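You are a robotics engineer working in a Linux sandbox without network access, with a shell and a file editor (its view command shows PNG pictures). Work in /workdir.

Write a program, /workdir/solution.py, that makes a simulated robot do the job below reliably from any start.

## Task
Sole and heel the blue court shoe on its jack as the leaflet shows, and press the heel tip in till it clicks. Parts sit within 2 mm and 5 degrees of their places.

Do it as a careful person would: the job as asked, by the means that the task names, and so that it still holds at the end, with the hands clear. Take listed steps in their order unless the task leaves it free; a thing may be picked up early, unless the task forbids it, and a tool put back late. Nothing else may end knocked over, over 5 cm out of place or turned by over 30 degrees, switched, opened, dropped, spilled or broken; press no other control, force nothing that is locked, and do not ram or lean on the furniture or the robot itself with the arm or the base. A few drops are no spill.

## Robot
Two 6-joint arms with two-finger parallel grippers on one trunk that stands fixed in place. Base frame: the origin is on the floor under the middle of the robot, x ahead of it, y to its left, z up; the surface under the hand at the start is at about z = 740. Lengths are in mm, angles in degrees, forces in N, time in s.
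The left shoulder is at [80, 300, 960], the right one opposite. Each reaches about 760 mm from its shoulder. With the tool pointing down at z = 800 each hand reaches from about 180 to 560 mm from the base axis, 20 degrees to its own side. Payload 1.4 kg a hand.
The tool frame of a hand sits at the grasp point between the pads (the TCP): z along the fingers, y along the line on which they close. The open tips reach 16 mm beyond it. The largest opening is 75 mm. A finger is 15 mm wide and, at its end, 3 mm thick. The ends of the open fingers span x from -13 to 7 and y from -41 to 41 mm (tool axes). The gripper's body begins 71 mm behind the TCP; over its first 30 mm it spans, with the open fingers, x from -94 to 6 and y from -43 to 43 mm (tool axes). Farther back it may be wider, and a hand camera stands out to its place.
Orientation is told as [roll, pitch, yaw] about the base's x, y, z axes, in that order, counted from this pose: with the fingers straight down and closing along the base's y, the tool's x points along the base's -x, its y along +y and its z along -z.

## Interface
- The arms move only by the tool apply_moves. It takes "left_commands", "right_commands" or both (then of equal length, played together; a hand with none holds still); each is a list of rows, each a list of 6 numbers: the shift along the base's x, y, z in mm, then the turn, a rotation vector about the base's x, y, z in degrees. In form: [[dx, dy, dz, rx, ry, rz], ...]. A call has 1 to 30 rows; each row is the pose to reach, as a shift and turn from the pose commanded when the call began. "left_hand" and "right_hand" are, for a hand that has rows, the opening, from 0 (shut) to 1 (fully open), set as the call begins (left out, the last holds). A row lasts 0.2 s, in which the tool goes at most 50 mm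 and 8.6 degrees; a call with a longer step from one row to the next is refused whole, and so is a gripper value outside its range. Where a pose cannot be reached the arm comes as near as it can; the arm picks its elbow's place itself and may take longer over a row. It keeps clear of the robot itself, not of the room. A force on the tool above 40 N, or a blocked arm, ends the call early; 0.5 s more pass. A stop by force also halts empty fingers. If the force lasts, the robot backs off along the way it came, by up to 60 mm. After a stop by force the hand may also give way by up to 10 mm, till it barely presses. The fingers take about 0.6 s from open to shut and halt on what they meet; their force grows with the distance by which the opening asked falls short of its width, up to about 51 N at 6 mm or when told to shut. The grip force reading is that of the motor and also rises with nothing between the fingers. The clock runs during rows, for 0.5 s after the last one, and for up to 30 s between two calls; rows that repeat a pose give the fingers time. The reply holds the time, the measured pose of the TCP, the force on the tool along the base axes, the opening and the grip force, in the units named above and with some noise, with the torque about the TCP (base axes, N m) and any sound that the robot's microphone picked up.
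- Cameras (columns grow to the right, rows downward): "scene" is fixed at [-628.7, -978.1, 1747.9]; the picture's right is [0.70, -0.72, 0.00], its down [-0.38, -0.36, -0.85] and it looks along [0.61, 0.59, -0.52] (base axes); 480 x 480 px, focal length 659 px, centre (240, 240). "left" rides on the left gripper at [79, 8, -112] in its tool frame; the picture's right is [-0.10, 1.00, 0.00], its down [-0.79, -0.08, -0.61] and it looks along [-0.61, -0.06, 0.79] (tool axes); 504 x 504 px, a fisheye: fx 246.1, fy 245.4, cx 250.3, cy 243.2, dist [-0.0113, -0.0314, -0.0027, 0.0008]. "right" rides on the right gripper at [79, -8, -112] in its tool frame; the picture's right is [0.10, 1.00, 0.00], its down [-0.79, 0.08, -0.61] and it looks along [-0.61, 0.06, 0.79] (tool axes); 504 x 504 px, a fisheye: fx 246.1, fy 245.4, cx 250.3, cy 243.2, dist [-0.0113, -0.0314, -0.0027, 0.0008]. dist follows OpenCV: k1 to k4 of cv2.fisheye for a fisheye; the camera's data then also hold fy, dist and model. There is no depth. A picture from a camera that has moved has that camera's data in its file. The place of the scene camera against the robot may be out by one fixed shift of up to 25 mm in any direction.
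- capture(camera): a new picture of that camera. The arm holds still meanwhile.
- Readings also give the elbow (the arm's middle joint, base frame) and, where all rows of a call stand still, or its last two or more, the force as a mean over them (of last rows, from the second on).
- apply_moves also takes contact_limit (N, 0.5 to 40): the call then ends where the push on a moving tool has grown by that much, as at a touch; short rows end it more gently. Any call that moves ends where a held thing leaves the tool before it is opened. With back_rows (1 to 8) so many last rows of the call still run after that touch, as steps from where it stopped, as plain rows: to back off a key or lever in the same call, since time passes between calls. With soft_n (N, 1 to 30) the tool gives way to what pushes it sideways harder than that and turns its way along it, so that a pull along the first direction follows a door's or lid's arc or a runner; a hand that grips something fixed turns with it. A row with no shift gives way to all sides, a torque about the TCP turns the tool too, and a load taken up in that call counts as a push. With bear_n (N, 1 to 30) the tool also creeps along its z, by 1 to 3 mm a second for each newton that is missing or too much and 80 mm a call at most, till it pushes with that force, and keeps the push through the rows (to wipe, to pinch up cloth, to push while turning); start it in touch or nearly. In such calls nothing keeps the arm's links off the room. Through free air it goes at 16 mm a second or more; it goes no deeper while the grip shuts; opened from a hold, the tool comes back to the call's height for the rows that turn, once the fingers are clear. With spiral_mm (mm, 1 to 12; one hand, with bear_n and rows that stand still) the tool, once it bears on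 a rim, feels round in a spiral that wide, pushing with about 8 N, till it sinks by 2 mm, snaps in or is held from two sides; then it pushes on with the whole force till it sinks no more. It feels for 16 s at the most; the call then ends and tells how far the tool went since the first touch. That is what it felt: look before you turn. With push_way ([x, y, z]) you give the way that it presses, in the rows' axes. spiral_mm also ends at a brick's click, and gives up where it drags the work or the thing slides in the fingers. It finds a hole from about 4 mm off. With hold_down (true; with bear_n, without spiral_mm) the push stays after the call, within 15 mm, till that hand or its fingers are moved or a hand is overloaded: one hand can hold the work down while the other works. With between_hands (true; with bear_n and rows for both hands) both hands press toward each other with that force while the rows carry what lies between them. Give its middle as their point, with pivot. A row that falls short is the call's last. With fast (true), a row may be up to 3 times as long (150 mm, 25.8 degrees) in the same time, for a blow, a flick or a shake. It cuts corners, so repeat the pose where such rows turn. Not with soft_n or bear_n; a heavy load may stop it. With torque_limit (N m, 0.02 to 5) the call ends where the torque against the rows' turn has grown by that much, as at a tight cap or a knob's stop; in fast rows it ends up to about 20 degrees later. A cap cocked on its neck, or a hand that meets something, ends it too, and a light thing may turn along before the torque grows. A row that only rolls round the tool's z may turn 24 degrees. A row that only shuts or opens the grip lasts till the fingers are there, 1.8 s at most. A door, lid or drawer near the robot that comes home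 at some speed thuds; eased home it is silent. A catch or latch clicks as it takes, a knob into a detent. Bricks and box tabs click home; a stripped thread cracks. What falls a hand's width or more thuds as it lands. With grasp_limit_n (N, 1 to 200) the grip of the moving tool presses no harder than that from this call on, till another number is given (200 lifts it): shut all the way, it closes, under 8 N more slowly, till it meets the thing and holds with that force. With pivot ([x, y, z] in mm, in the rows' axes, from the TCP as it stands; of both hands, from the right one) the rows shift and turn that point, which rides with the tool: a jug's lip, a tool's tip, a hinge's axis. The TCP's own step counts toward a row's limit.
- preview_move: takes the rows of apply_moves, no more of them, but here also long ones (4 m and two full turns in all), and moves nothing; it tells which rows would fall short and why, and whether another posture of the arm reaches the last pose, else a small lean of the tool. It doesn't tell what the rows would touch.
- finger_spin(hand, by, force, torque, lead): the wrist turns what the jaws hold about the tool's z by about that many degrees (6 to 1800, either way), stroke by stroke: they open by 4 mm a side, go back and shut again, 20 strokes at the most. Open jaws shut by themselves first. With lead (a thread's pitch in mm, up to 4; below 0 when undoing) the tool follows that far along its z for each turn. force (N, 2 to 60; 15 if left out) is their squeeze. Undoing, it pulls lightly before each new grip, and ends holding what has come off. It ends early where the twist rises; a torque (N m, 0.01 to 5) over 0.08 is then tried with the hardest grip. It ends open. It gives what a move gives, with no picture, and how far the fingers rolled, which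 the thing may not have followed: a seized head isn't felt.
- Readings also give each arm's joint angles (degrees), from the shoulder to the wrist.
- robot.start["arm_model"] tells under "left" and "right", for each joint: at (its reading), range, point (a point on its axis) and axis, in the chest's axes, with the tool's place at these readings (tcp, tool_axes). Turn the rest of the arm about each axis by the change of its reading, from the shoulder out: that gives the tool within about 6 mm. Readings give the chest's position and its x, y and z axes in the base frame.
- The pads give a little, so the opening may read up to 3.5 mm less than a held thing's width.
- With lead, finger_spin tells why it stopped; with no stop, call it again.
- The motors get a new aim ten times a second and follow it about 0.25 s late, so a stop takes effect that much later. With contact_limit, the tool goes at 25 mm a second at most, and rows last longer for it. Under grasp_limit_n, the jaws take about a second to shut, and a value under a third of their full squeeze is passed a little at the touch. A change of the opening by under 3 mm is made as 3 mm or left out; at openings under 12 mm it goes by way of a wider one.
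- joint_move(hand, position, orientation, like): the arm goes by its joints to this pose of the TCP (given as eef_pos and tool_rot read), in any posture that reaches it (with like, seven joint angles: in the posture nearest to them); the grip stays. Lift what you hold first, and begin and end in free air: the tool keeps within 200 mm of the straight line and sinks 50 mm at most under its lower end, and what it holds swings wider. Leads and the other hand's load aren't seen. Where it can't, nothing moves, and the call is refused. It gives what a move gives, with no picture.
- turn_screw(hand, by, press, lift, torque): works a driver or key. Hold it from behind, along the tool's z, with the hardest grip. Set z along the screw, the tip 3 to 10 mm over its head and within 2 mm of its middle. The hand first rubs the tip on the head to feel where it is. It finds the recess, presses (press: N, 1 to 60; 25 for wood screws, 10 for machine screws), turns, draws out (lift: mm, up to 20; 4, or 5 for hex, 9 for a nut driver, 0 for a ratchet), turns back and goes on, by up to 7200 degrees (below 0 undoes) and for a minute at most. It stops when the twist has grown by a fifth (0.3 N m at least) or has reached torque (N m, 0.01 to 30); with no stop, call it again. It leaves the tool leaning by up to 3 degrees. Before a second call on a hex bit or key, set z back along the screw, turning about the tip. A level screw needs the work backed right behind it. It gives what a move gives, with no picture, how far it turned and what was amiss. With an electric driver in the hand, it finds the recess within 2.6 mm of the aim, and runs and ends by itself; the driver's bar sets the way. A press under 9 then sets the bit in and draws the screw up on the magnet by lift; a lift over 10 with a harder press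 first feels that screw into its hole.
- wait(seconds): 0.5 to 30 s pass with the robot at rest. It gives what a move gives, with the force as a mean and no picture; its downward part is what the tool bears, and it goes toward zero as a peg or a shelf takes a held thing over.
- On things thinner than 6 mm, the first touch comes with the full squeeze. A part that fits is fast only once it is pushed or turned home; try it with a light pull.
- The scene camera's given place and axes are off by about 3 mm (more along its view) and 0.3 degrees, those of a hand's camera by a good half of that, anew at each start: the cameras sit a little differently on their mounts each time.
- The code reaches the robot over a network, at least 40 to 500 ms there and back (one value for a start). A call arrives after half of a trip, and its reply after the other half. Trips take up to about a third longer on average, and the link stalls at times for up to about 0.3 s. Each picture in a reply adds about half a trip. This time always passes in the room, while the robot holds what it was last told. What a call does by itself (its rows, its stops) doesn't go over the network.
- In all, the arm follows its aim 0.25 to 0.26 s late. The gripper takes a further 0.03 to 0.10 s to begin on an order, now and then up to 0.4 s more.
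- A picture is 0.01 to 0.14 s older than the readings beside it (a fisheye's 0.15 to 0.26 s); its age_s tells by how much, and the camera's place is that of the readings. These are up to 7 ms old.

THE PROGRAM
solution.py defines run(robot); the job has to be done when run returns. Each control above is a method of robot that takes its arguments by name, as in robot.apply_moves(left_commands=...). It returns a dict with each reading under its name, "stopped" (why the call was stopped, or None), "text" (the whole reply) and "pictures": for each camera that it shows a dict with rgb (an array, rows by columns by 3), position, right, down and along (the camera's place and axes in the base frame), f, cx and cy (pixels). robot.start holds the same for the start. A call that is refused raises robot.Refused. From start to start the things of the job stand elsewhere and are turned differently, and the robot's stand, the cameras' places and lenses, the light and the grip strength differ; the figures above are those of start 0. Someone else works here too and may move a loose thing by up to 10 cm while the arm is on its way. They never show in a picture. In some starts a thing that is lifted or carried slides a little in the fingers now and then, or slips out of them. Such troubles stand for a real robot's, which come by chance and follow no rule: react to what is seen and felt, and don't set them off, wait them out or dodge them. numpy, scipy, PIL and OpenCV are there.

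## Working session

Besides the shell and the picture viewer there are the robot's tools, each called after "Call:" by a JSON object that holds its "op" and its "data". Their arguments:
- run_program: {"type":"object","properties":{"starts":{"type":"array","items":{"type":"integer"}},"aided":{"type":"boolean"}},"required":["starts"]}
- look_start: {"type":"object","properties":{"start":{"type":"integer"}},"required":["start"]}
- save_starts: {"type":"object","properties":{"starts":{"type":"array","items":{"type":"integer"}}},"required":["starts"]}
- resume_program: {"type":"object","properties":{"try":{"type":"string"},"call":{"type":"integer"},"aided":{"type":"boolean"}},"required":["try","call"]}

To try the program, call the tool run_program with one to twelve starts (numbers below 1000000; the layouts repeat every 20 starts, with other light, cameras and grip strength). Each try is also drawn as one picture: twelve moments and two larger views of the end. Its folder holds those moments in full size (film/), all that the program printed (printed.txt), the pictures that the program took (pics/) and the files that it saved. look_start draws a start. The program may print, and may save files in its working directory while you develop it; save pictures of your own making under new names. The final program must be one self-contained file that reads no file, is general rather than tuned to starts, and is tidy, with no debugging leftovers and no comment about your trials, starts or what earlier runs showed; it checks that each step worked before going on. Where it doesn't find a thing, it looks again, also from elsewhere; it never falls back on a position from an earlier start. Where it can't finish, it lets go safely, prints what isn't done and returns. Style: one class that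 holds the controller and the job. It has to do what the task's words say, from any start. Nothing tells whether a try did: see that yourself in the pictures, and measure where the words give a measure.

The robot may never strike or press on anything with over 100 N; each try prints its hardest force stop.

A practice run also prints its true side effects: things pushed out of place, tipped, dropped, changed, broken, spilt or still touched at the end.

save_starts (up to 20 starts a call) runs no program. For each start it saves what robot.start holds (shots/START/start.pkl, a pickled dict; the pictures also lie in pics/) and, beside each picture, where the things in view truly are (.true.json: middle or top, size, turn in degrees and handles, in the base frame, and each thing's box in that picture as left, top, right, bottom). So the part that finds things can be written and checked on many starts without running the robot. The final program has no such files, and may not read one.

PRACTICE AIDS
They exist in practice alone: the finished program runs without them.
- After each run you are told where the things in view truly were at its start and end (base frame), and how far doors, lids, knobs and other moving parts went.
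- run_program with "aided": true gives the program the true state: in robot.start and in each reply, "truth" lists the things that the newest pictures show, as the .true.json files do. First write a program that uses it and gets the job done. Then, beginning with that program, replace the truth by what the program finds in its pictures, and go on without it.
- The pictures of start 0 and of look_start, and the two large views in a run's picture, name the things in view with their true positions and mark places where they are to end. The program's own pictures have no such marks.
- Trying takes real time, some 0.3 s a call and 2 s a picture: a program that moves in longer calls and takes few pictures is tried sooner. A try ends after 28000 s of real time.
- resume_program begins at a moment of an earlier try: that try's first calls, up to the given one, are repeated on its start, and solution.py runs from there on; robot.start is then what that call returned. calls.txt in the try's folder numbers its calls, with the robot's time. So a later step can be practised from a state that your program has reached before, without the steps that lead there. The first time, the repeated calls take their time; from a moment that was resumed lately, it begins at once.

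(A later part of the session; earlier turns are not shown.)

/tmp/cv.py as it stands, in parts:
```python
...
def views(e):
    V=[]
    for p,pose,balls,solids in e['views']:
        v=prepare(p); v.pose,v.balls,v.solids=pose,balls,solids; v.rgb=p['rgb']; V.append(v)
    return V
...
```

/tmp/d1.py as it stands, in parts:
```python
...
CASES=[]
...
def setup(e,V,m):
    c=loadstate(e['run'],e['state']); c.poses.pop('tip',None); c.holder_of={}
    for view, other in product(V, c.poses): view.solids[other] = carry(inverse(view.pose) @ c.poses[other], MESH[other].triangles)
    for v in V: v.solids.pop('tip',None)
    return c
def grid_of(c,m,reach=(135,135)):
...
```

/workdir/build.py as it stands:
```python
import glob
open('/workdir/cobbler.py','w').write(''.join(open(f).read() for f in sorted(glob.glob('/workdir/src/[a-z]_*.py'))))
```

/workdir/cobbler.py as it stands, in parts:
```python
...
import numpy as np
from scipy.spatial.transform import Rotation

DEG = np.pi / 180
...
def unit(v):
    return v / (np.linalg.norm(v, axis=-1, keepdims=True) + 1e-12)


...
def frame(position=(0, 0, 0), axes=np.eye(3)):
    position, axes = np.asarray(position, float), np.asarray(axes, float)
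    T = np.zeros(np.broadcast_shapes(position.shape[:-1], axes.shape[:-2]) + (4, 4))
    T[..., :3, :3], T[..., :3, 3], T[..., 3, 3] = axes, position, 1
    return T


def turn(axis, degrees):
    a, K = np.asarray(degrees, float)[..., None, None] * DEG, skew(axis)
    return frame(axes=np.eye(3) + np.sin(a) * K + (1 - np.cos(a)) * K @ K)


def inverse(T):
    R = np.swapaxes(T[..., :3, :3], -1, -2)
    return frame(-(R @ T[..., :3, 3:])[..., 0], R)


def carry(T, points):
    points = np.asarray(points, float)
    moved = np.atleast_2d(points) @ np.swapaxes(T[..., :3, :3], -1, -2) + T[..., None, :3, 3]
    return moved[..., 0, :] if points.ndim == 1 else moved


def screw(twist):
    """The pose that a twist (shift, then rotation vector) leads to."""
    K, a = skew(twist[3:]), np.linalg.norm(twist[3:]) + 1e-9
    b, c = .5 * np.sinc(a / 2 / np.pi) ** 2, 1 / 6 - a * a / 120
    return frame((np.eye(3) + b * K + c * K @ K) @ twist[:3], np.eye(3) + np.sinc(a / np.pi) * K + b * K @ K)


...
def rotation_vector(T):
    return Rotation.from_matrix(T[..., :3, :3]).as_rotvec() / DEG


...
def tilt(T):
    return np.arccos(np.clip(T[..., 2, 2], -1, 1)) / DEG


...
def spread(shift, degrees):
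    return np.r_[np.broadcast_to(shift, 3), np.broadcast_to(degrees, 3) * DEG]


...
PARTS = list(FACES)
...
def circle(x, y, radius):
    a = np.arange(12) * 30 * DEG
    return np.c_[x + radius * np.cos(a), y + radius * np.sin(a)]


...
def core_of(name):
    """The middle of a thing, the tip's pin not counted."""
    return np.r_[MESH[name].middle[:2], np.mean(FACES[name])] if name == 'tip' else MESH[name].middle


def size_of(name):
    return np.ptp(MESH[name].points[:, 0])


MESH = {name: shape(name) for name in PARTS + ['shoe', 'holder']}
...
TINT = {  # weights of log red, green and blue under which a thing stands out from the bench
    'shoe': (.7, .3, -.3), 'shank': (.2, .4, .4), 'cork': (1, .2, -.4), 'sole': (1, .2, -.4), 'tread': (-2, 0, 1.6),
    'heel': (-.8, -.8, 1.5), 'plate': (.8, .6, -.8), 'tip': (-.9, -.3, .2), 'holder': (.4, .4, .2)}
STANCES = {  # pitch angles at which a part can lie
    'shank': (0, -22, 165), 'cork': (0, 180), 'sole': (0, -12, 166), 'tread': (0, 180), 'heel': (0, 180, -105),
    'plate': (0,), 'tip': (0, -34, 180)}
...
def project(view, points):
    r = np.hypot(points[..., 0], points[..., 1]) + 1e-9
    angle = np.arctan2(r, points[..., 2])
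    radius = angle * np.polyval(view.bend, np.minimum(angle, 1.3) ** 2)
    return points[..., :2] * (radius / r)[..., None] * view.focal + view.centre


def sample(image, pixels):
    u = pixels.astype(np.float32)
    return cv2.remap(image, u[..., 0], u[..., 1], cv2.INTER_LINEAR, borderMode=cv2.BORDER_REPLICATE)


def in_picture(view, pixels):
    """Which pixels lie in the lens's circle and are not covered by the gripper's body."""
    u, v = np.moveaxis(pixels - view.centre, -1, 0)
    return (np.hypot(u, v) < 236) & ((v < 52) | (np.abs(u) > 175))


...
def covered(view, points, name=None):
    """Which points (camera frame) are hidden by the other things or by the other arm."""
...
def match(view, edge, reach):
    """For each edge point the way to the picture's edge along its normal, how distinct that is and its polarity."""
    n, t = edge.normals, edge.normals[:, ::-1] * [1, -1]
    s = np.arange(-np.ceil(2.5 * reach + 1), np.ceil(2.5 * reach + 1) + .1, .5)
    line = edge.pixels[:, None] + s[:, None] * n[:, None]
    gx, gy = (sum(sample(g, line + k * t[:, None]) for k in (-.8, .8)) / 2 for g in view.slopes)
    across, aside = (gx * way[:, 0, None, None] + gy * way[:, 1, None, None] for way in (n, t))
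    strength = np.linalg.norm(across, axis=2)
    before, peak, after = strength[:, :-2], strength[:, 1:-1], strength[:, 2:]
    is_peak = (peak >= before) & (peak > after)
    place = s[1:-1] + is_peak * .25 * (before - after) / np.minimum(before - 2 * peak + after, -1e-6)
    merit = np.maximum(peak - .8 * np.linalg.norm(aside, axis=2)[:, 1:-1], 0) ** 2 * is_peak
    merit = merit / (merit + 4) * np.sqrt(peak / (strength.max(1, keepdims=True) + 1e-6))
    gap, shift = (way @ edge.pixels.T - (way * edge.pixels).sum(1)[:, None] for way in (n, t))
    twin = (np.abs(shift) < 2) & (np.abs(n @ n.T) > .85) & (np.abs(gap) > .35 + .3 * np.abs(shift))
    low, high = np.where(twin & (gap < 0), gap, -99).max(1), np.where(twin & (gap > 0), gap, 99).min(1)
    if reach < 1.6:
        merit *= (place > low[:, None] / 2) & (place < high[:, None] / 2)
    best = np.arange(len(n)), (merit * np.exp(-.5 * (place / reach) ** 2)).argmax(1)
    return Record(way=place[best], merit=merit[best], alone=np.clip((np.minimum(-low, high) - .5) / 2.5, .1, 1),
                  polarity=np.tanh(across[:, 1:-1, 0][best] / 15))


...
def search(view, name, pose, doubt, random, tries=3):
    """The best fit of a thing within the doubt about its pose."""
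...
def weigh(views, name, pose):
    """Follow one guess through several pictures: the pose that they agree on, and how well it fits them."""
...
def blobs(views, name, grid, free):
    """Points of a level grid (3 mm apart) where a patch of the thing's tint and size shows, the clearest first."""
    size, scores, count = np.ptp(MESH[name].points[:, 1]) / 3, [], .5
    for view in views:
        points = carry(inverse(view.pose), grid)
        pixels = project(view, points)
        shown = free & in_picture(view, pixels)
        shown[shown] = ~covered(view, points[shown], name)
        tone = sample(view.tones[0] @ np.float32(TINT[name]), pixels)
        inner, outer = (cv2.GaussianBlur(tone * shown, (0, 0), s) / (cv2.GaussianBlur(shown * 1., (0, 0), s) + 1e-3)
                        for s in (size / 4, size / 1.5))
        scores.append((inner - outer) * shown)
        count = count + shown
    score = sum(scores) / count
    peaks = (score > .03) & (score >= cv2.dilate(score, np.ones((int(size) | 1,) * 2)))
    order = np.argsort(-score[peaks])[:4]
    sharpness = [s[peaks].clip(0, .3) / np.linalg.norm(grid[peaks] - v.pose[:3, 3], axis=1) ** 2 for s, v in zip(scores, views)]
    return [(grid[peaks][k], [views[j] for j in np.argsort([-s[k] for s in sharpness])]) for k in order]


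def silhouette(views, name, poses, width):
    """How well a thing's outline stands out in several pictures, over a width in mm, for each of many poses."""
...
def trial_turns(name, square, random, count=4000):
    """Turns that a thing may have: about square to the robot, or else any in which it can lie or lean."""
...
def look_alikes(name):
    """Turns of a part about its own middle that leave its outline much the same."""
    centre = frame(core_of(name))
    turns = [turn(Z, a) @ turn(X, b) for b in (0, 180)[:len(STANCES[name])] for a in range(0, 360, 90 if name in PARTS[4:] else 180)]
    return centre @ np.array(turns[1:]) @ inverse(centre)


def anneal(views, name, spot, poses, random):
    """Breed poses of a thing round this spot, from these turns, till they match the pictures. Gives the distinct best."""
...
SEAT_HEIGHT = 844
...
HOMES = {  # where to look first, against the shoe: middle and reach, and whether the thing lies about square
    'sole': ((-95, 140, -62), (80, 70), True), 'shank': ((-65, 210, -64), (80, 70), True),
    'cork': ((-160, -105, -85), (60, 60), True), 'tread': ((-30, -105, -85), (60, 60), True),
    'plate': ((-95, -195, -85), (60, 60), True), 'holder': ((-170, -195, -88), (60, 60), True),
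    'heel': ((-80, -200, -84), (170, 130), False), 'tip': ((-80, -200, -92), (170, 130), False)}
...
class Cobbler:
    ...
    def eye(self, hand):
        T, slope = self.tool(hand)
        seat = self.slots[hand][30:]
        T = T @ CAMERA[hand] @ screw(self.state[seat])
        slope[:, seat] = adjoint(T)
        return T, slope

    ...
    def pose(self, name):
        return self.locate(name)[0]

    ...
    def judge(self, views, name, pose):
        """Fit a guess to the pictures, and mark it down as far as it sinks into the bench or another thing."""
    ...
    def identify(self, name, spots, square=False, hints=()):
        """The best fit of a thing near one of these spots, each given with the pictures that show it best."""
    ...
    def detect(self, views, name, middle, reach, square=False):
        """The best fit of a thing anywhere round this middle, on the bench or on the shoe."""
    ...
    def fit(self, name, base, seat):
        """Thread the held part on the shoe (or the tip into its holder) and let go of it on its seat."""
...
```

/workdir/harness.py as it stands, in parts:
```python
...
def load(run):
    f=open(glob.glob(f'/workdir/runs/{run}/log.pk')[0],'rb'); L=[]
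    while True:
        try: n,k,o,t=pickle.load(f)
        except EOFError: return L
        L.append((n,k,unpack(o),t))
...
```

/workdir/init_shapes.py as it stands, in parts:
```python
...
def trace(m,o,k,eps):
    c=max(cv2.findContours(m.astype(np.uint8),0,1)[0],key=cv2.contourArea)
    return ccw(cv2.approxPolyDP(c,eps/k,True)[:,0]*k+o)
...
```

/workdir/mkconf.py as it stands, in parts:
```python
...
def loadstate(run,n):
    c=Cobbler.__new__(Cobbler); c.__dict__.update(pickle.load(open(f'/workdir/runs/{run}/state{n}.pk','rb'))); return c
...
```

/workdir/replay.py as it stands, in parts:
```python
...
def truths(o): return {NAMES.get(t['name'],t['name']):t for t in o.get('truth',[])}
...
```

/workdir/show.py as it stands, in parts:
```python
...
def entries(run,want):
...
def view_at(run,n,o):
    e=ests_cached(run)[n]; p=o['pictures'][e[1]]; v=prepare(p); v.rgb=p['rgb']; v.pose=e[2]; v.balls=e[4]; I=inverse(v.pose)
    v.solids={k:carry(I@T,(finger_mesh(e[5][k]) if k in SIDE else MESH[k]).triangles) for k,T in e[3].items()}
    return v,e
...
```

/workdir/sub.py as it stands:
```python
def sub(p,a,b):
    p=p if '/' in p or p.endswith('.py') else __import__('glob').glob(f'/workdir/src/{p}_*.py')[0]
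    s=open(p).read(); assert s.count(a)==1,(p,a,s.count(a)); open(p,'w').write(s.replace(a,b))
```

View /workdir/v/a.png

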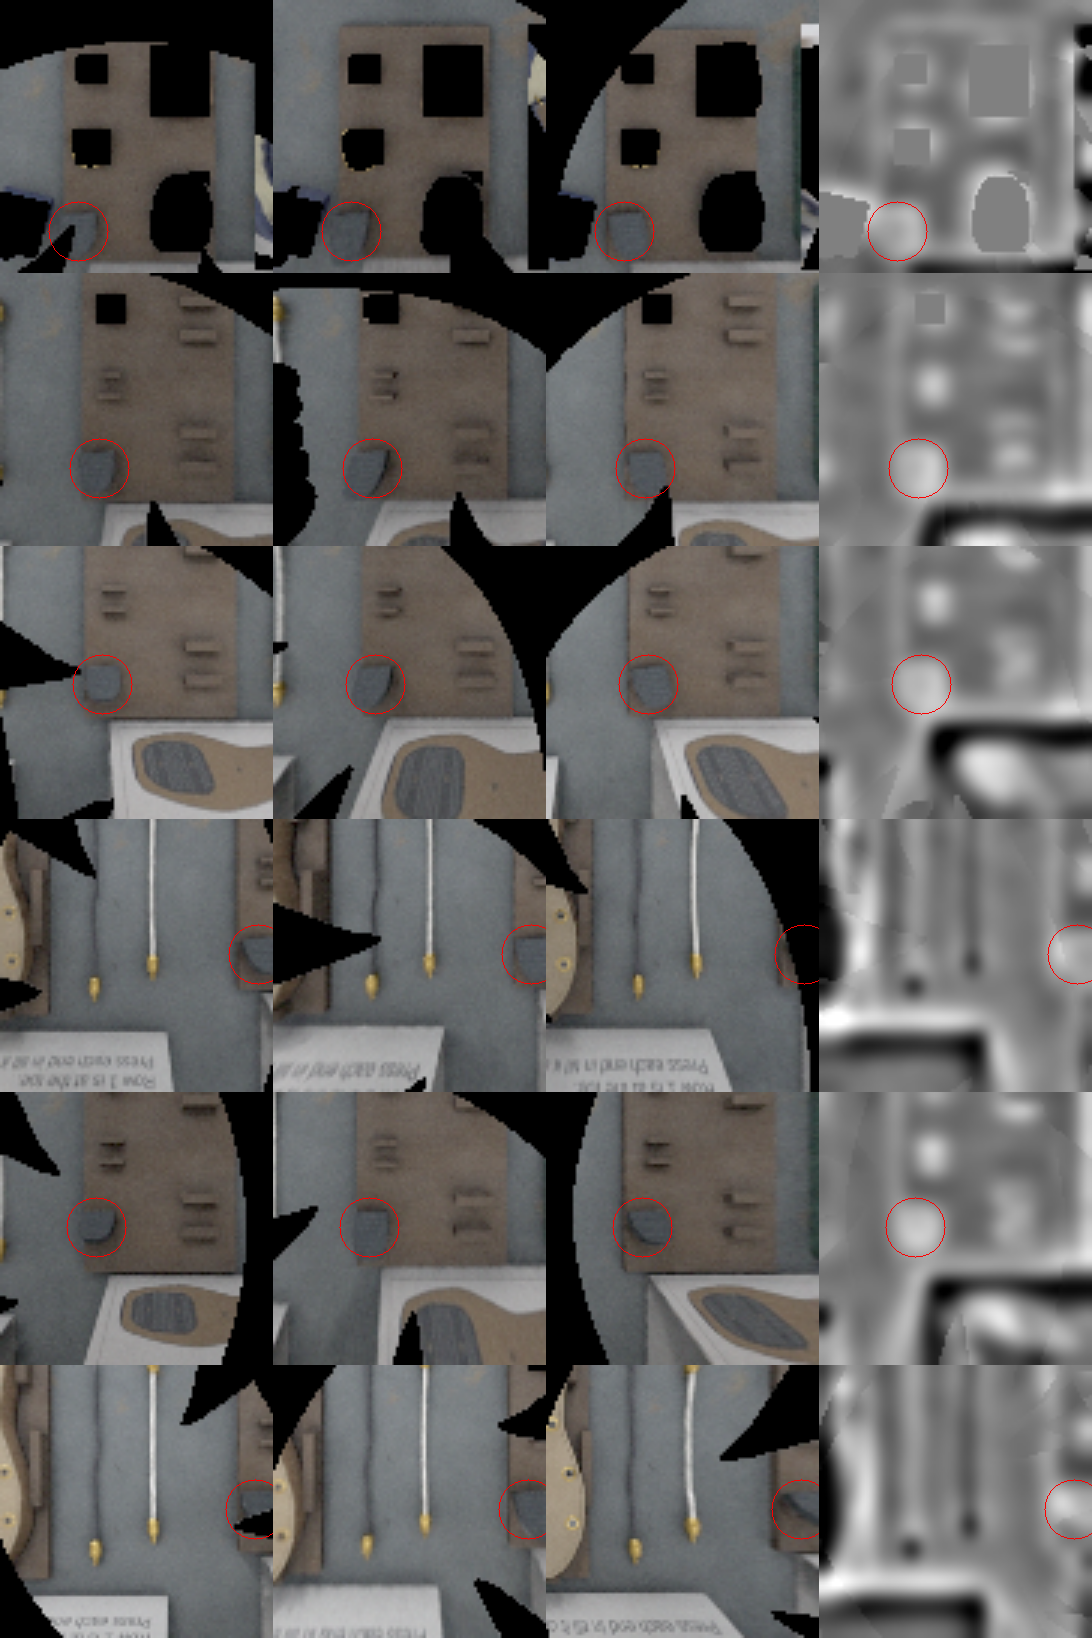

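```bash
cd /workdir; cat > /tmp/d2.py <<'E'
import sys; sys.path.insert(0,'/tmp'); sys.path.insert(0,'/workdir')
from d1 import *
def leaflet(c,V):
    for v in V:
        corners = carry(inverse(v.pose) @ c.fixtures['leaflet'], [(0, -215, 0), (0, 215, 0), (0, 215, 310), (0, -215, 310)])
        v.solids['leaflet'] = corners[[(0, 1, 2), (0, 2, 3)], :]
def maps(V,name,grid,free):
    out=[]
    for view in V:
        points = carry(inverse(view.pose), grid); pixels = project(view, points); shown = free & in_picture(view, pixels); shown[shown] = ~covered(view, points[shown], name)
        out.append((sample(view.tones[0] @ np.float32(TINT[name]), pixels),shown))
    return out
def old(M,size):
    sc=0;count=.5
    for tone,shown in M:
        inner, outer = (cv2.GaussianBlur(tone * shown, (0, 0), s) / (cv2.GaussianBlur(shown * 1., (0, 0), s) + 1e-3) for s in (size / 4, size / 1.5))
        sc=sc+(inner-outer)*shown; count=count+shown
    return sc/count
def new(M,size,k=.2,r=.9,s=5):
    sc=0;count=.5
    for tone,shown in M:
        share=cv2.GaussianBlur(shown * 1., (0, 0), size/s); inner=cv2.GaussianBlur(tone * shown, (0, 0), size/s)/(share+1e-3)
        tot=0;w=1
        for step in (circle(0,0,r*size).round().astype(int)):
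            o,ws=(np.roll(a,step,(0,1)) for a in (inner,share))
            tot=tot+np.tanh((inner-o)/k)*ws; w=w+ws
        sc=sc+tot/w*share*shown; count=count+shown
    return sc/count
PRE=[]
for e,V,m,t in CASES:
    c=setup(e,V,m); leaflet(c,V); grid,free=grid_of(c,m); PRE.append((maps(V,'tip',grid,free),grid,t))
size=np.ptp(MESH['tip'].points[:,1])/3
def ranks(fn):
    out=[];ds=[]
    for M,grid,t in PRE:
        score=fn(M,size); peaks = (score > .0) & (score >= cv2.dilate(score, np.ones((int(size) | 1,) * 2)))
        order = np.argsort(-score[peaks]); d=np.linalg.norm((grid[peaks][order]-t)[:,:2],axis=1); k=np.argmax(d<22) if (d<22).any() else 99; out.append(int(k)); ds.append(d[k] if k<99 else np.nan)
    return ' '.join(map(str,out))+' d %.1f'%np.nanmean(ds)
if __name__=='__main__':
    print('old',ranks(old))
    for k in (.1,.2,.4):
        for r,s in ((.75,6),(.9,5),(1.1,4)): print(k,r,s,ranks(partial(new,k=k,r=r,s=s)))
E
python3 /tmp/d2.py
```

```text
old 0 0 2 0 1 0 0 2 0 0 1 0 0 0 2 1 0 0 0 0 8 2 3 5 0 4 3 2 0 0 0 0 0 1 0 0 0 0 0 0 0 0 d 10.8
0.1 0.75 6 2 0 0 0 0 0 0 0 0 0 99 99 0 0 0 0 0 1 1 0 2 5 7 4 5 2 0 0 0 0 0 0 4 1 0 1 0 0 1 0 0 0 d 9.9
0.1 0.9 5 3 0 0 0 0 0 0 0 0 0 99 99 0 0 0 0 0 1 1 0 0 2 2 3 1 1 0 0 0 0 0 0 4 1 0 0 0 0 0 0 0 0 d 9.1
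0.1 1.1 4 5 0 0 0 0 0 0 0 0 0 1 99 0 0 0 0 0 4 0 0 0 0 0 1 0 0 0 0 0 0 0 0 2 1 0 0 0 0 0 0 0 0 d 10.6
0.2 0.75 6 0 0 0 0 0 0 0 0 0 0 99 99 0 0 0 0 0 1 0 0 1 4 9 5 4 3 0 0 0 0 0 0 1 1 0 0 0 0 0 0 0 0 d 9.9
0.2 0.9 5 1 0 0 0 0 0 0 0 0 0 1 99 0 0 0 0 0 1 0 0 1 1 4 3 2 2 0 0 0 0 0 0 1 1 0 0 0 0 0 0 0 0 d 9.3
0.2 1.1 4 2 0 0 0 0 0 0 0 0 0 1 99 0 0 0 0 0 1 0 0 0 0 0 2 0 0 0 0 0 0 0 0 1 1 0 0 0 0 0 0 0 0 d 9.0
0.4 0.75 6 0 0 0 0 0 0 0 0 0 0 99 99 0 0 0 0 0 0 0 0 1 3 8 6 3 5 1 0 0 0 0 0 0 1 0 0 0 0 99 0 0 0 d 9.4
0.4 0.9 5 0 0 0 0 0 0 0 0 0 0 0 99 0 0 0 0 0 0 0 0 1 3 4 4 2 4 0 0 0 0 0 0 0 1 0 0 0 0 0 0 0 0 d 9.3
0.4 1.1 4 0 0 0 0 0 0 0 0 0 0 0 0 0 0 0 0 0 0 0 0 0 0 0 3 0 1 0 0 0 0 0 0 0 1 0 0 0 0 0 0 0 0 d 9.1
```

```bash
cd /workdir; cat > /tmp/e1.py <<'E'
import sys; sys.path.insert(0,'/workdir')
from sub import sub
sub('c_',"""    strength = np.linalg.norm(across, axis=2)
    before""","""    gap, shift = (way @ edge.pixels.T - (way * edge.pixels).sum(1)[:, None] for way in (n, t))
    apart, alike = np.abs(gap) > .35 + .3 * np.abs(shift), n @ n.T
    faint = np.clip(2 - np.linalg.norm(across, axis=2).max(1) / 3, 0, 1)[:, None]
    neighbours = ~apart & (np.abs(shift) < 8) & (alike > .8)
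    blend = faint * neighbours / neighbours.sum(1, keepdims=True) + (1 - faint) * np.eye(len(n))
    across, aside = np.tensordot(blend, across, 1), np.tensordot(blend, aside, 1)
    strength = np.linalg.norm(across, axis=2)
    before""")
sub('c_',"""    merit = merit / (merit + 4) * np.sqrt(peak / (strength.max(1, keepdims=True) + 1e-6))
    gap, shift = (way @ edge.pixels.T - (way * edge.pixels).sum(1)[:, None] for way in (n, t))
    twin = (np.abs(shift) < 2) & (np.abs(n @ n.T) > .85) & (np.abs(gap) > .35 + .3 * np.abs(shift))
""","""    merit = merit / (merit + 4 / (1 + 4 * faint)) * np.sqrt(peak / (strength.max(1, keepdims=True) + 1e-6))
    twin = apart & (np.abs(shift) < 2) & (np.abs(alike) > .85)
""")
sub('c_','''    """For each edge point the way to the picture's edge along its normal, how distinct that is and its polarity."""''','''    """For each edge point the way to the picture's edge along its normal, how distinct that is and its polarity.

    Where the picture shows only a faint edge, neighbouring points are averaged."""''')
sub('c_',"""        tone = sample(view.tones[0] @ np.float32(TINT[name]), pixels)
        inner, outer = (cv2.GaussianBlur(tone * shown, (0, 0), s) / (cv2.GaussianBlur(shown * 1., (0, 0), s) + 1e-3)
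                        for s in (size / 4, size / 1.5))
        scores.append((inner - outer) * shown)
""","""        share = cv2.GaussianBlur(shown * 1., (0, 0), size / 4)
        tone = cv2.GaussianBlur(sample(view.tones[0] @ np.float32(TINT[name]), pixels) * shown, (0, 0), size / 4) / (share + 1e-3)
        around, weights = (np.array([ndimage.shift(a, step, order=0) for step in circle(0, 0, 1.1 * size)]) for a in (tone, share))
        scores.append((np.tanh((tone - around) / .4) * weights).sum(0) / (weights.sum(0) + 1) * share * shown)
""")
sub('a_',"from scipy.spatial","from scipy import ndimage\nfrom scipy.spatial")
E
cp cobbler.py /tmp/cob_old.py; cp -r src /tmp/src_019; python3 /tmp/e1.py; python3 build.py
cat > svtest.py <<'E'
"""dev only: re-run survey and find detections on recorded views"""
import sys,re; sys.path.insert(0,'/workdir')
from mkconf import *
def leaflet(c,V):
    for v in V:
        corners = carry(inverse(v.pose) @ c.fixtures['leaflet'], [(0, -215, 0), (0, 215, 0), (0, 215, 310), (0, -215, 310)])
        v.solids['leaflet'] = corners[[(0, 1, 2), (0, 2, 3)], :]
for run in sys.argv[1:]:
    L=open(f'runs/{run}/trace.txt').read().split('\n'); E=[]; looks=[]; side=None; n0=0
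    for l in L:
        w=l.split()
        if w[1]=='MOUNT': break
        if w[1]=='look': looks.append((int(w[0]),w[2]))
        if w[1]=='identify': E.append((w[2],list(looks),l))
    O=entries(run,[n for n,_ in looks]); st=min(int(x[5:-3]) for x in os.listdir(f'runs/{run}') if x.startswith('state'))
    c0=loadstate(run,st); known=['shoe']; first={}; out=[]
    for name,lk,l in E:
        old=float(re.search(r'score (\S+)/',l).group(1)) if 'score' in l else 0
        first.setdefault(lk[-1][1] if name!='shoe' else 's',len(lk)-1)
        V=[view_at(run,n,O[n])[0] for n,_ in (lk[-1:] if name=='shoe' else lk[first[lk[-1][1]]:])]
        c=loadstate(run,st); c.poses={k:T for k,T in c.poses.items() if k in known and k!=name}
        if name=='shoe': fit=c.detect(V,name,np.array([450,20,865.]),(190,230),True)
        else:
            leaflet(c,V); place,reach,square=HOMES[name]; fit=c.detect(V,name,carry(c.pose('shoe'),place),reach,square)
        t=[truths(O[n]).get(name) for n,_ in lk[-3:]]; t=[x for x in t if x]
        ref=carry(c0.poses[name],MESH[name].middle) if name in c0.poses else np.array(t[0]['centre']) if t else np.zeros(3)
        d=np.linalg.norm((carry(fit.pose,MESH[name].middle)-ref)[:2]) if fit else 999
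        sc=fit.score if fit else 0
        if old>.58: known.append(name)
        if sc<max(old-.08,.6) or d>(25 if name=='shoe' else 10) or name=='tip': out.append('%s %.2f(%.2f) d%.0f t%.0f'%(name,sc,old,d,tilt(fit.pose) if fit else 0))
    print(run,len(E),'; '.join(out),flush=True)
E
(python3 svtest.py $(ls runs | grep ^018) > /tmp/sa.txt 2>&1 &  python3 svtest.py $(ls runs | grep ^019) > /tmp/sb.txt 2>&1; wait); cat /tmp/sa.txt /tmp/sb.txt
```

```text
018_start41 9 tip 0.71(0.71) d3 t56
018_start42 10 tip 0.68(0.68) d0 t43; heel 0.35(0.35) d16 t177
018_start43 9 shoe 0.83(0.83) d32 t6; tread 0.60(0.60) d0 t1; tip 0.62(0.63) d0 t35
018_start44 9 heel 0.47(0.82) d17 t169; tip 0.74(0.74) d0 t34
018_start45 9 tip 0.66(0.66) d3 t36
018_start48 9 shoe 0.76(0.81) d29 t2; tip 0.60(0.61) d0 t176
018_start49 10 plate 0.42(0.42) d72 t28; tip 0.69(0.66) d6 t35
018_start51 9 tip 0.72(0.72) d0 t26
018_start54 9 tip 0.81(0.82) d0 t13
018_start55 9 shoe 0.74(0.73) d34 t5; holder 0.78(0.86) d0 t4; tip 0.75(0.75) d0 t34
018_start56 9 tip 0.81(0.81) d0 t33
018_start58 10 tip 0.60(0.46) d2 t34; tip 0.69(0.69) d0 t34
019_start61 9 tip 0.83(0.84) d0 t58
019_start62 10 tip 0.31(0.49) d262 t38; tip 0.49(0.56) d10 t162
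019_start66 9 tip 0.84(0.84) d0 t34
019_start67 10 tip 0.42(0.33) d88 t48; tip 0.41(0.43) d126 t81
019_start69 10 tip 0.60(0.66) d3 t157
019_start70 9 tip 0.79(0.78) d0 t35
019_start71 9 tip 0.64(0.63) d0 t153
019_start72 9 tread 0.60(0.59) d2 t3; tip 0.41(0.64) d4 t173
019_start73 11 tip 0.75(0.56) d0 t34; heel 0.42(0.41) d14 t177; tip 0.78(0.78) d0 t34
019_start76 9 tip 0.82(0.82) d0 t33
019_start77 10 tip 0.35(0.39) d198 t117; tip 0.40(0.34) d8 t163
019_start79 9 tip 0.80(0.80) d0 t33Traceback (most recent call last):
  File "/tmp/e1.py", line 3, in <module>
    sub('c_',"""    strength = np.linalg.norm(across, axis=2)
    ~~~^^^^^^^^^^^^^^^^^^^^^^^^^^^^^^^^^^^^^^^^^^^^^^^^^^^^^^
        before""","""    gap, shift = (way @ edge.pixels.T - (way * edge.pixels).sum(1)[:, None] for way in (n, t))
        ^^^^^^^^^^^^^^^^^^^^^^^^^^^^^^^^^^^^^^^^^^^^^^^^^^^^^^^^^^^^^^^^^^^^^^^^^^^^^^^^^^^^^^^^^^^^^^^^^^^^^^^^^^^
    ...<5 lines>...
        strength = np.linalg.norm(across, axis=2)
        ^^^^^^^^^^^^^^^^^^^^^^^^^^^^^^^^^^^^^^^^^
        before""")
        ^^^^^^^^^^
  File "/workdir/sub.py", line 2, in sub
    p=p if '/' in p or p.endswith('.py') else __import__('glob').glob(f'/workdir/src/{p}_*.py')[0]
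                                              ~~~~~~~~~~~~~~~~~~~~~~~~~~~~~~~~~~~~~~~~~~~~~~~~~^^^
IndexError: list index out of range
```

```bash
cd /workdir; sed -i "s/sub('c_'/sub('c'/; s/sub('a_'/sub('a'/" /tmp/e1.py; python3 /tmp/e1.py; python3 build.py; cp /tmp/sa.txt /tmp/sa0.txt; cp /tmp/sb.txt /tmp/sb0.txt
time (python3 svtest.py $(ls runs | grep ^018) > /tmp/sa.txt 2>&1 &  python3 svtest.py $(ls runs | grep ^019) > /tmp/sb.txt 2>&1; wait); cat /tmp/sa.txt /tmp/sb.txt
```

```text
018_start41 9 shoe 0.79(0.87) d7 t7; tip 0.61(0.71) d4 t56
018_start42 10 heel 0.32(0.35) d21 t43; tip 0.69(0.68) d0 t43; heel 0.38(0.35) d17 t173
018_start43 9 shoe 0.84(0.83) d31 t7; tip 0.69(0.63) d0 t35
018_start44 9 tip 0.74(0.74) d0 t34
018_start45 9 tip 0.68(0.66) d9 t155
018_start48 9 shoe 0.80(0.81) d29 t5; tip 0.67(0.61) d0 t177
018_start49 10 plate 0.47(0.42) d72 t28; plate 0.37(0.66) d14 t8; heel 0.50(0.76) d6 t18; tip 0.67(0.66) d0 t145
018_start51 9 tip 0.72(0.72) d0 t26
018_start54 9 tip 0.81(0.82) d0 t14
018_start55 9 shoe 0.75(0.73) d34 t6; tip 0.75(0.75) d0 t34
018_start56 9 tip 0.82(0.81) d0 t33
018_start58 10 tip 0.55(0.46) d2 t17; tip 0.70(0.69) d0 t34
019_start61 9 tip 0.83(0.84) d0 t58
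019_start62 10 tip 0.56(0.49) d9 t64; tip 0.61(0.56) d12 t38
019_start66 9 tip 0.84(0.84) d0 t34
019_start67 10 tip 0.46(0.33) d84 t48; tip 0.40(0.43) d81 t47
019_start69 10 tip 0.62(0.66) d3 t158; heel 0.60(0.82) d5 t16
019_start70 9 tip 0.78(0.78) d0 t35
019_start71 9 tip 0.70(0.63) d0 t153
019_start72 9 tip 0.70(0.64) d1 t32
019_start73 11 tip 0.75(0.56) d0 t34; heel 0.43(0.41) d13 t177; tip 0.78(0.78) d0 t34
019_start76 9 tip 0.83(0.82) d0 t33
019_start77 10 tip 0.51(0.39) d9 t172; tip 0.43(0.34) d277 t104
019_start79 9 tip 0.82(0.80) d0 t33
real	2m1.264s
user	3m48.193s
sys	0m0.754s
```

```bash
cd /workdir; cat > idtest.py <<'E'
"""dev only: identify on recorded confirm and detect cases"""
import sys; sys.path.insert(0,'/tmp'); sys.path.insert(0,'/workdir')
from cv import *
from mkconf import loadstate
def leaflet(c,V):
    for v in V:
        corners = carry(inverse(v.pose) @ c.fixtures['leaflet'], [(0, -215, 0), (0, 215, 0), (0, 215, 310), (0, -215, 310)])
        v.solids['leaflet'] = corners[[(0, 1, 2), (0, 2, 3)], :]
def centre_of(V):
    rays=[v.pose[:3,:3]@unit(np.array([0,-.45,1.])) for v in V]
    return np.mean([v.pose[:3,3]+r*(753-v.pose[2,3])/r[2] for v,r in zip(V,rays)],0)
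def state(run,n,name):
    st=sorted(int(x[5:-3]) for x in os.listdir(f'/workdir/runs/{run}') if x.startswith('state'))
    c=loadstate(run,max([s for s in st if s<=n] or st[:1])); c.poses.pop(name,None); c.holder_of={}; c.random=np.random.default_rng(int(sys.argv[2])); return c
t0=time.time(); out=[]
if sys.argv[1]=='conf':
    T=[];F=[]
    for e in R:
        V=views(e); c=state(e['run'],e['looks'][0],e['name']); leaflet(c,V)
        for v in V: v.solids.pop(e['name'],None)
        fit=c.identify(e['name'],[(carry(e['pose'],MESH[e['name']].middle)+c.random.normal(size=3)*3,V)])
        (T if e['good'] else F).append(fit.score)
        if (e['good'] and (fit.score<.57 or abs(tilt(fit.pose)-(e['tilt'] or 0))>8)) or (not e['good'] and fit.score>.42): out.append('%s:%d %s %s %.2f t%.0f/%s'%(e['run'][-2:],e['looks'][0],e['name'],e['good'],fit.score,tilt(fit.pose),e['tilt']))
    print('true',len(T),np.sort(T)[:8],'false',len(F),np.sort(F)[::-1][:6]); n=len(R)
else:
    n=0
    for e in pickle.load(open('/workdir/v/det.pk','rb')):
        V=views(e); m=centre_of(V); t=np.array(e['truth']['centre'])
        if np.abs(m-t)[:2].max()>115: continue
        c=state(e['run'],e['looks'][0],e['name']); leaflet(c,V); n+=1
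        for v in V: v.solids.pop(e['name'],None)
        fit=c.detect(V,e['name'],m,(125,125)); d=np.linalg.norm((carry(fit.pose,MESH[e['name']].middle)-t)[:2])
        if d>20 or fit.score<.5 or abs(tilt(fit.pose)-(e['truth'].get('tilt') or 0))>10: out.append('%s:%d %s d%.0f %.2f t%.0f/%s'%(e['run'][-2:],e['looks'][0],e['name'],d,fit.score,tilt(fit.pose),e['truth'].get('tilt')))
print('\n'.join(out)); print(n,'cases %.1f s each'%((time.time()-t0)/n))
E
(python3 idtest.py conf 0 > /tmp/sa.txt 2>&1 &  python3 idtest.py det 0 > /tmp/sb.txt 2>&1; wait); cat /tmp/sa.txt /tmp/sb.txt
```

```text
true 59 [0.31 0.41 0.46 0.51 0.52 0.55 0.56 0.56] false 23 [0.8  0.53 0.5  0.45 0.44 0.42]
41:308 tip True 0.51 t22/36
41:367 tip False 0.53 t86/36
55:333 plate False 0.80 t2/1
66:374 tip True 0.56 t32/34
67:509 tip True 0.56 t35/34
67:521 tip True 0.55 t37/34
67:539 tip False 0.44 t97/34
67:575 tip False 0.45 t79/34
70:261 heel True 0.31 t8/0
70:346 tip True 0.52 t156/35
72:313 tip True 0.41 t30/34
72:325 tip True 0.46 t35/34
77:334 tip True 0.57 t34/34
77:377 tip False 0.50 t86/34
77:390 tip False 0.42 t53/34
82 cases 1.7 s each
42:217 heel d11 0.42 t21/0
42:223 heel d223 0.19 t8/0
45:27 tip d7 0.68 t156/34
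49:27 tip d8 0.66 t145/36
62:375 tip d4 0.52 t17/44
67:27 tip d235 0.37 t40/34
67:405 tip d100 0.56 t34/34
67:411 tip d141 0.45 t96/34
71:27 tip d2 0.69 t153/26
72:343 tip d195 0.55 t42/34
77:304 tip d248 0.44 t143/34
77:310 tip d193 0.33 t123/34
77:328 tip d140 0.60 t47/34
77:446 tip d6 0.45 t175/34
77:452 tip d6 0.44 t161/34
77:464 tip d129 0.43 t35/34
43 cases 2.5 s each
```

```bash
cd /workdir; cat > /tmp/i2.py <<'E'
import sys; sys.path.insert(0,'/tmp'); sys.path.insert(0,'/workdir')
from cv import *
rng=np.random.default_rng(0)
for a in sys.argv[1:]:
    r,n=a.split(':'); e=[e for e in R if e['run'].endswith(r) and e['looks'][0]==int(n)][0]; V=views(e); name=e['name']
    for v in V: v.solids.pop(name,None)
    size=np.ptp(MESH[name].points,axis=0); w=size[0]**.5*.14
    print(a,name,'true sil %.3f'%silhouette(V,name,e['pose'][None],w)[0],'weigh %.2f'%weigh(V,name,e['pose']).score)
    for rep in range(2):
        G=anneal(V,name,carry(e['pose'],MESH[name].middle)+rng.normal(size=3)*3,trial_turns(name,False,rng),rng)[:5]
        print('   ',' | '.join('%.3f r%.0f d%.0f w%.2f'%(s,np.linalg.norm(rotation_vector(inverse(e['pose'])@T)),np.linalg.norm(carry(T,core_of(name))-carry(e['pose'],core_of(name))),weigh(V,name,T).score) for s,T in G))
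E
python3 /tmp/i2.py 41:308 66:374 70:261 70:346 72:313 72:325 77:334 67:509; grep heel /tmp/c[ab].txt
```

```text
41:308 tip true sil 0.399 weigh 0.66
    0.386 r8 d2 w0.51 | 0.357 r164 d6 w0.44 | 0.353 r174 d6 w0.37 | 0.352 r115 d3 w0.46 | 0.329 r162 d4 w0.40
    0.362 r165 d4 w0.45 | 0.341 r89 d6 w0.52 | 0.340 r171 d4 w0.39 | 0.325 r23 d5 w0.54 | 0.304 r177 d8 w0.40
66:374 tip true sil 0.478 weigh 0.78
    0.455 r15 d4 w0.59 | 0.454 r173 d6 w0.45 | 0.433 r98 d3 w0.46 | 0.424 r170 d5 w0.43 | 0.397 r166 d3 w0.40
    0.444 r5 d1 w0.80 | 0.433 r98 d5 w0.46 | 0.410 r179 d8 w0.49 | 0.384 r158 d6 w0.43 | 0.381 r98 d7 w0.40
70:261 heel true sil 0.438 weigh 0.78
    0.380 r13 d5 w0.78 | 0.338 r160 d9 w0.34 | 0.323 r178 d11 w0.32 | 0.322 r108 d11 w0.30 | 0.321 r51 d11 w0.32
    0.380 r110 d6 w0.36 | 0.375 r14 d5 w0.78 | 0.355 r164 d10 w0.38 | 0.345 r47 d11 w0.32 | 0.339 r111 d11 w0.28
70:346 tip true sil 0.442 weigh 0.74
    0.438 r10 d4 w0.60 | 0.425 r161 d5 w0.45 | 0.412 r98 d4 w0.40 | 0.391 r162 d8 w0.45 | 0.363 r82 d3 w0.39
    0.442 r162 d5 w0.51 | 0.405 r171 d5 w0.41 | 0.398 r93 d3 w0.44 | 0.386 r94 d4 w0.42 | 0.356 r167 d8 w0.40
72:313 tip true sil 0.362 weigh 0.58
    0.352 r176 d7 w0.35 | 0.349 r93 d5 w0.32 | 0.336 r171 d8 w0.34 | 0.317 r20 d7 w0.38 | 0.313 r114 d10 w0.38
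    0.354 r92 d5 w0.36 | 0.345 r176 d9 w0.36 | 0.332 r18 d2 w0.40 | 0.331 r131 d10 w0.34 | 0.326 r176 d6 w0.40
72:325 tip true sil 0.360 weigh 0.57
    0.360 r5 d1 w0.58 | 0.356 r100 d6 w0.39 | 0.346 r175 d8 w0.38 | 0.340 r174 d4 w0.39 | 0.337 r103 d4 w0.44
    0.370 r99 d4 w0.44 | 0.349 r25 d1 w0.45 | 0.347 r169 d3 w0.41 | 0.336 r178 d7 w0.35 | 0.334 r172 d8 w0.34
77:334 tip true sil 0.333 weigh 0.57
    0.329 r7 d2 w0.56 | 0.291 r162 d7 w0.37 | 0.288 r98 d8 w0.43 | 0.272 r174 d5 w0.48 | 0.265 r99 d6 w0.41
    0.316 r4 d2 w0.55 | 0.293 r99 d8 w0.42 | 0.282 r163 d7 w0.41 | 0.261 r162 d5 w0.34 | 0.252 r109 d9 w0.34
67:509 tip true sil 0.251 weigh 0.56
    0.280 r6 d1 w0.56 | 0.257 r172 d2 w0.41 | 0.253 r171 d4 w0.34 | 0.249 r134 d5 w0.30 | 0.244 r44 d3 w0.37
    0.281 r8 d1 w0.56 | 0.279 r178 d0 w0.46 | 0.267 r74 d1 w0.33 | 0.259 r45 d3 w0.32 | 0.249 r122 d6 w0.34
/tmp/ca.txt:018_start42 heel [229, 231, 233] True 0.80 was 0.80 t0/0
/tmp/ca.txt:018_start44 heel [267, 269, 271] True 0.80 was 0.81 t0/0
/tmp/ca.txt:018_start45 heel [265, 267, 269] True 0.83 was 0.84 t0/0
/tmp/cb.txt:019_start62 heel [244, 247, 249] True 0.74 was 0.74 t0/0
/tmp/cb.txt:019_start66 heel [268, 270, 272] True 0.85 was 0.85 t0/0
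/tmp/cb.txt:019_start67 heel [306, 308, 310] True 0.76 was 0.76 t1/0
/tmp/cb.txt:019_start69 heel [211, 213, 215] True 0.84 was 0.84 t0/0
/tmp/cb.txt:019_start70 heel [249, 251, 253] True 0.83 was 0.83 t0/0
/tmp/cb.txt:019_start70 heel [261, 263, 265] True 0.78 was 0.78 t0/0
/tmp/cb.txt:019_start71 heel [250, 252, 254] True 0.80 was 0.80 t10/10
/tmp/cb.txt:019_start73 heel [233, 235, 237] True 0.83 was 0.82 t0/0
/tmp/cb.txt:019_start76 heel [232, 234, 236] True 0.83 was 0.83 t8/9
```

```bash
cd /workdir; cat > /tmp/e2.py <<'E'
import sys; sys.path.insert(0,'/workdir')
from sub import sub
sub('c','''def look_alikes(name):
    """Turns of a part about its own middle that leave its outline much the same."""
    centre = frame(core_of(name))
    turns = [turn(Z, a) @ turn(X, b) for b in (0, 180)[:len(STANCES[name])] for a in range(0, 360, 90 if name in PARTS[4:] else 180)]
    return centre @ np.array(turns[1:]) @ inverse(centre)
''','''def variants(name, pose, kind, random):
    """Other poses to try about a part's middle: shaken a little, laid in a stance, or turned so that it looks much the same."""
    if kind == 'shaken':
        turns = [screw(spread(.7, 250 / size_of(name)) * random.normal(size=6)) for _ in range(4)]
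    elif kind == 'laid':
        axes = np.cross(turn(Y, STANCES[name])[:, 2, :3], pose[2, :3])
        near = turn(Y, STANCES[name])[:, 2, :3] @ pose[2, :3] > .8
        turns = [screw(np.r_[0, 0, 0, axis]) for axis in axes[near]]
    else:
        turns = [turn(Z, a) @ turn(X, b) for b in (0, 180)[:len(STANCES[name])] for a in range(0, 360, 90 if name in PARTS[4:] else 180)][1:]
    return [pose @ frame(core_of(name)) @ T @ frame(-core_of(name)) for T in turns]
''')
sub('e_a','''        guesses = [(score - .02 * k, pose, views[:4]) for spot, views in spots for k, (score, pose) in
                   enumerate(anneal(views[:3], name, spot, trial_turns(name, square, self.random), self.random)[:4])]
        guesses = sorted(guesses, key=lambda guess: -guess[0])[:3 if square else 6]
        fits = [self.judge(views, name, pose) for _, pose, views in guesses] + [self.judge(spots[0][1], name, T) for T in hints]
        best = max(fits, key=lambda fit: fit.rank, default=None)
        if best and not square:
            for changes in (look_alikes(name), [screw(spread(1, 6) * self.random.normal(size=6)) for _ in range(3)]):
                best = max([best] + [self.judge(best.views, name, best.pose @ T) for T in changes], key=lambda fit: fit.rank)
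        return best
''','''        guesses = [(score - .02 * k - .04 * j, pose, views[:4]) for j, (spot, views) in enumerate(spots) for k, (score, pose) in
                   enumerate(anneal(views[:3], name, spot, trial_turns(name, square, self.random), self.random)[:6])]
        guesses = sorted(guesses, key=lambda guess: -guess[0])[:4 if square else 10]
        fits = [self.judge(views, name, pose) for _, pose, views in guesses] + [self.judge(spots[0][1], name, T) for T in hints]
        for kind, count in (('laid', 3), ('shaken', 1)) if square else (('laid', 10), ('shaken', 4), ('turned', 1), ('shaken', 1)):
            fits.sort(key=lambda fit: -fit.rank)
            for k, fit in enumerate(fits[:count]):
                tried = [self.judge(fit.views, name, T) for T in variants(name, fit.pose, kind, self.random)]
                fits[k] = max([fit] + tried, key=lambda fit: fit.rank)
        return max(fits, key=lambda fit: fit.rank, default=None)
''')
sub('c',"size[0] ** .5 * np.array([.85, .7, .55, .42, .32, .24, .18, .14]):","size[0] ** .5 * np.geomspace(.85, .14, 13):")
E
python3 /tmp/e2.py; python3 build.py; (python3 idtest.py conf 0 > /tmp/sa.txt 2>&1 &  python3 idtest.py det 0 > /tmp/sb.txt 2>&1; wait); cat /tmp/sa.txt /tmp/sb.txt
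```

```text
true 59 [0.51 0.55 0.56 0.56 0.57 0.57 0.62 0.63] false 23 [0.8  0.59 0.49 0.48 0.46 0.46]
41:367 tip False 0.59 t86/36
55:333 plate False 0.80 t1/1
61:296 tip True 0.51 t69/59
67:109 shank False 0.42 t144/2
67:417 tip False 0.46 t59/34
67:472 tip False 0.42 t59/34
67:509 tip True 0.57 t36/34
67:521 tip True 0.55 t37/34
67:551 tip False 0.49 t52/34
67:575 tip False 0.46 t80/34
72:313 tip True 0.56 t36/34
72:325 tip True 0.56 t35/34
77:352 tip False 0.44 t60/34
77:377 tip False 0.48 t86/34
82 cases 3.6 s each
49:27 tip d8 0.66 t145/36
62:375 tip d4 0.52 t19/44
67:27 tip d3 0.44 t32/34
67:405 tip d6 0.55 t146/34
67:411 tip d6 0.55 t142/34
71:27 tip d2 0.69 t152/26
72:343 tip d119 0.60 t49/34
77:304 tip d244 0.50 t166/34
77:446 tip d8 0.46 t172/34
77:452 tip d4 0.47 t168/34
77:464 tip d128 0.40 t35/34
43 cases 5.3 s each
```

```bash
cd /workdir; cat > /tmp/e3.py <<'E'
import sys; sys.path.insert(0,'/workdir')
from sub import sub
sub('c','''def variants(name, pose, kind, random):''','''def stance_turns(name, pose):
    """Rotation vectors, in a part's frame, that would bring it to each of the stances in which it can lie."""
    up = turn(Y, STANCES.get(name, (0,)))[:, 2, :3]
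    return unit(np.cross(up, pose[2, :3])) * np.arccos(np.clip(up @ pose[2, :3], -1, 1))[:, None]


def variants(name, pose, kind, random):''')
sub('c','''        axes = np.cross(turn(Y, STANCES[name])[:, 2, :3], pose[2, :3])
        near = turn(Y, STANCES[name])[:, 2, :3] @ pose[2, :3] > .8
        turns = [screw(np.r_[0, 0, 0, axis]) for axis in axes[near]]
''','''        turns = [screw(np.r_[0, 0, 0, way]) for way in stance_turns(name, pose) if np.linalg.norm(way) < 40 * DEG]
''')
sub('e_a','''        """Fit a guess to the pictures, and mark it down as far as it sinks into the bench or another thing."""''',
'''        """Fit a guess to the pictures. It is marked down where it leans, is perched on the shoe or sinks into something."""''')
sub('e_a','''        fit.rank =''','''        fit.score -= .04 * (np.linalg.norm(stance_turns(name, fit.pose), axis=1).min() > 10 * DEG)
        if 'shoe' in gaps and name not in self.holder_of and points[:, 2].min() > SEAT_HEIGHT - 20:
            fit.score -= .08 * (np.linalg.norm(self.pose('shoe')[:3, 3] - fit.pose[:3, 3]) > 15)
        fit.rank =''')
E
python3 /tmp/e3.py; python3 build.py; (python3 idtest.py conf 1 > /tmp/sa.txt 2>&1 &  python3 idtest.py det 1 > /tmp/sb.txt 2>&1; wait); cat /tmp/sa.txt /tmp/sb.txt
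```

```text
true 59 [0.38 0.4  0.48 0.55 0.56 0.57 0.58 0.6 ] false 23 [0.8  0.41 0.41 0.39 0.38 0.38]
55:333 plate False 0.80 t1/1
61:296 tip True 0.48 t69/59
61:311 tip True 0.40 t68/59
67:509 tip True 0.56 t36/34
67:521 tip True 0.55 t37/34
72:313 tip True 0.38 t180/34
82 cases 3.7 s each
42:217 heel d16 0.49 t175/0
67:27 tip d103 0.35 t61/34
67:405 tip d100 0.56 t34/34
67:411 tip d141 0.43 t96/34
71:27 tip d2 0.65 t152/26
72:343 tip d119 0.56 t49/34
77:304 tip d10 0.45 t171/34
77:310 tip d6 0.47 t170/34
77:446 tip d7 0.45 t176/34
77:452 tip d9 0.41 t164/34
77:464 tip d28 0.36 t169/34
43 cases 5.2 s each
```

```bash
cd /workdir; python3 /tmp/i2.py 61:296 61:311 72:313;  python3 /tmp/cv.py 61:296 61:311
```

```text
61:296 tip true sil 0.509 weigh 0.70
    0.551 r21 d3 w0.51 | 0.498 r100 d4 w0.48 | 0.469 r111 d4 w0.41 | 0.463 r174 d3 w0.39 | 0.431 r146 d4 w0.39
    0.551 r14 d4 w0.49 | 0.495 r167 d4 w0.39 | 0.490 r117 d3 w0.46 | 0.482 r115 d5 w0.41 | 0.467 r177 d2 w0.40
61:311 tip true sil 0.507 weigh 0.65
    0.459 r88 d2 w0.51 | 0.455 r16 d4 w0.41 | 0.437 r116 d3 w0.42 | 0.433 r133 d1 w0.48 | 0.415 r177 d2 w0.42
    0.482 r10 d4 w0.66 | 0.454 r108 d4 w0.45 | 0.429 r122 d4 w0.41 | 0.429 r69 d5 w0.36 | 0.429 r148 d4 w0.41
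72:313 tip true sil 0.362 weigh 0.58
    0.351 r92 d5 w0.34 | 0.337 r179 d1 w0.38 | 0.334 r171 d5 w0.36 | 0.333 r174 d8 w0.33 | 0.330 r180 d8 w0.31
    0.355 r172 d7 w0.37 | 0.353 r19 d2 w0.47 | 0.344 r176 d1 w0.38 | 0.344 r91 d6 w0.32 | 0.339 r170 d8 w0.33
61:296 True [('0.59', 80, '0.58', '1.00'), ('0.79', 80, '0.56', '1.00'), ('0.84', 78, '0.78', '1.00')]
61:311 True [('0.56', 81, '0.63', '1.00'), ('0.60', 83, '0.39', '1.00'), ('0.90', 77, '0.83', '1.00')]
```

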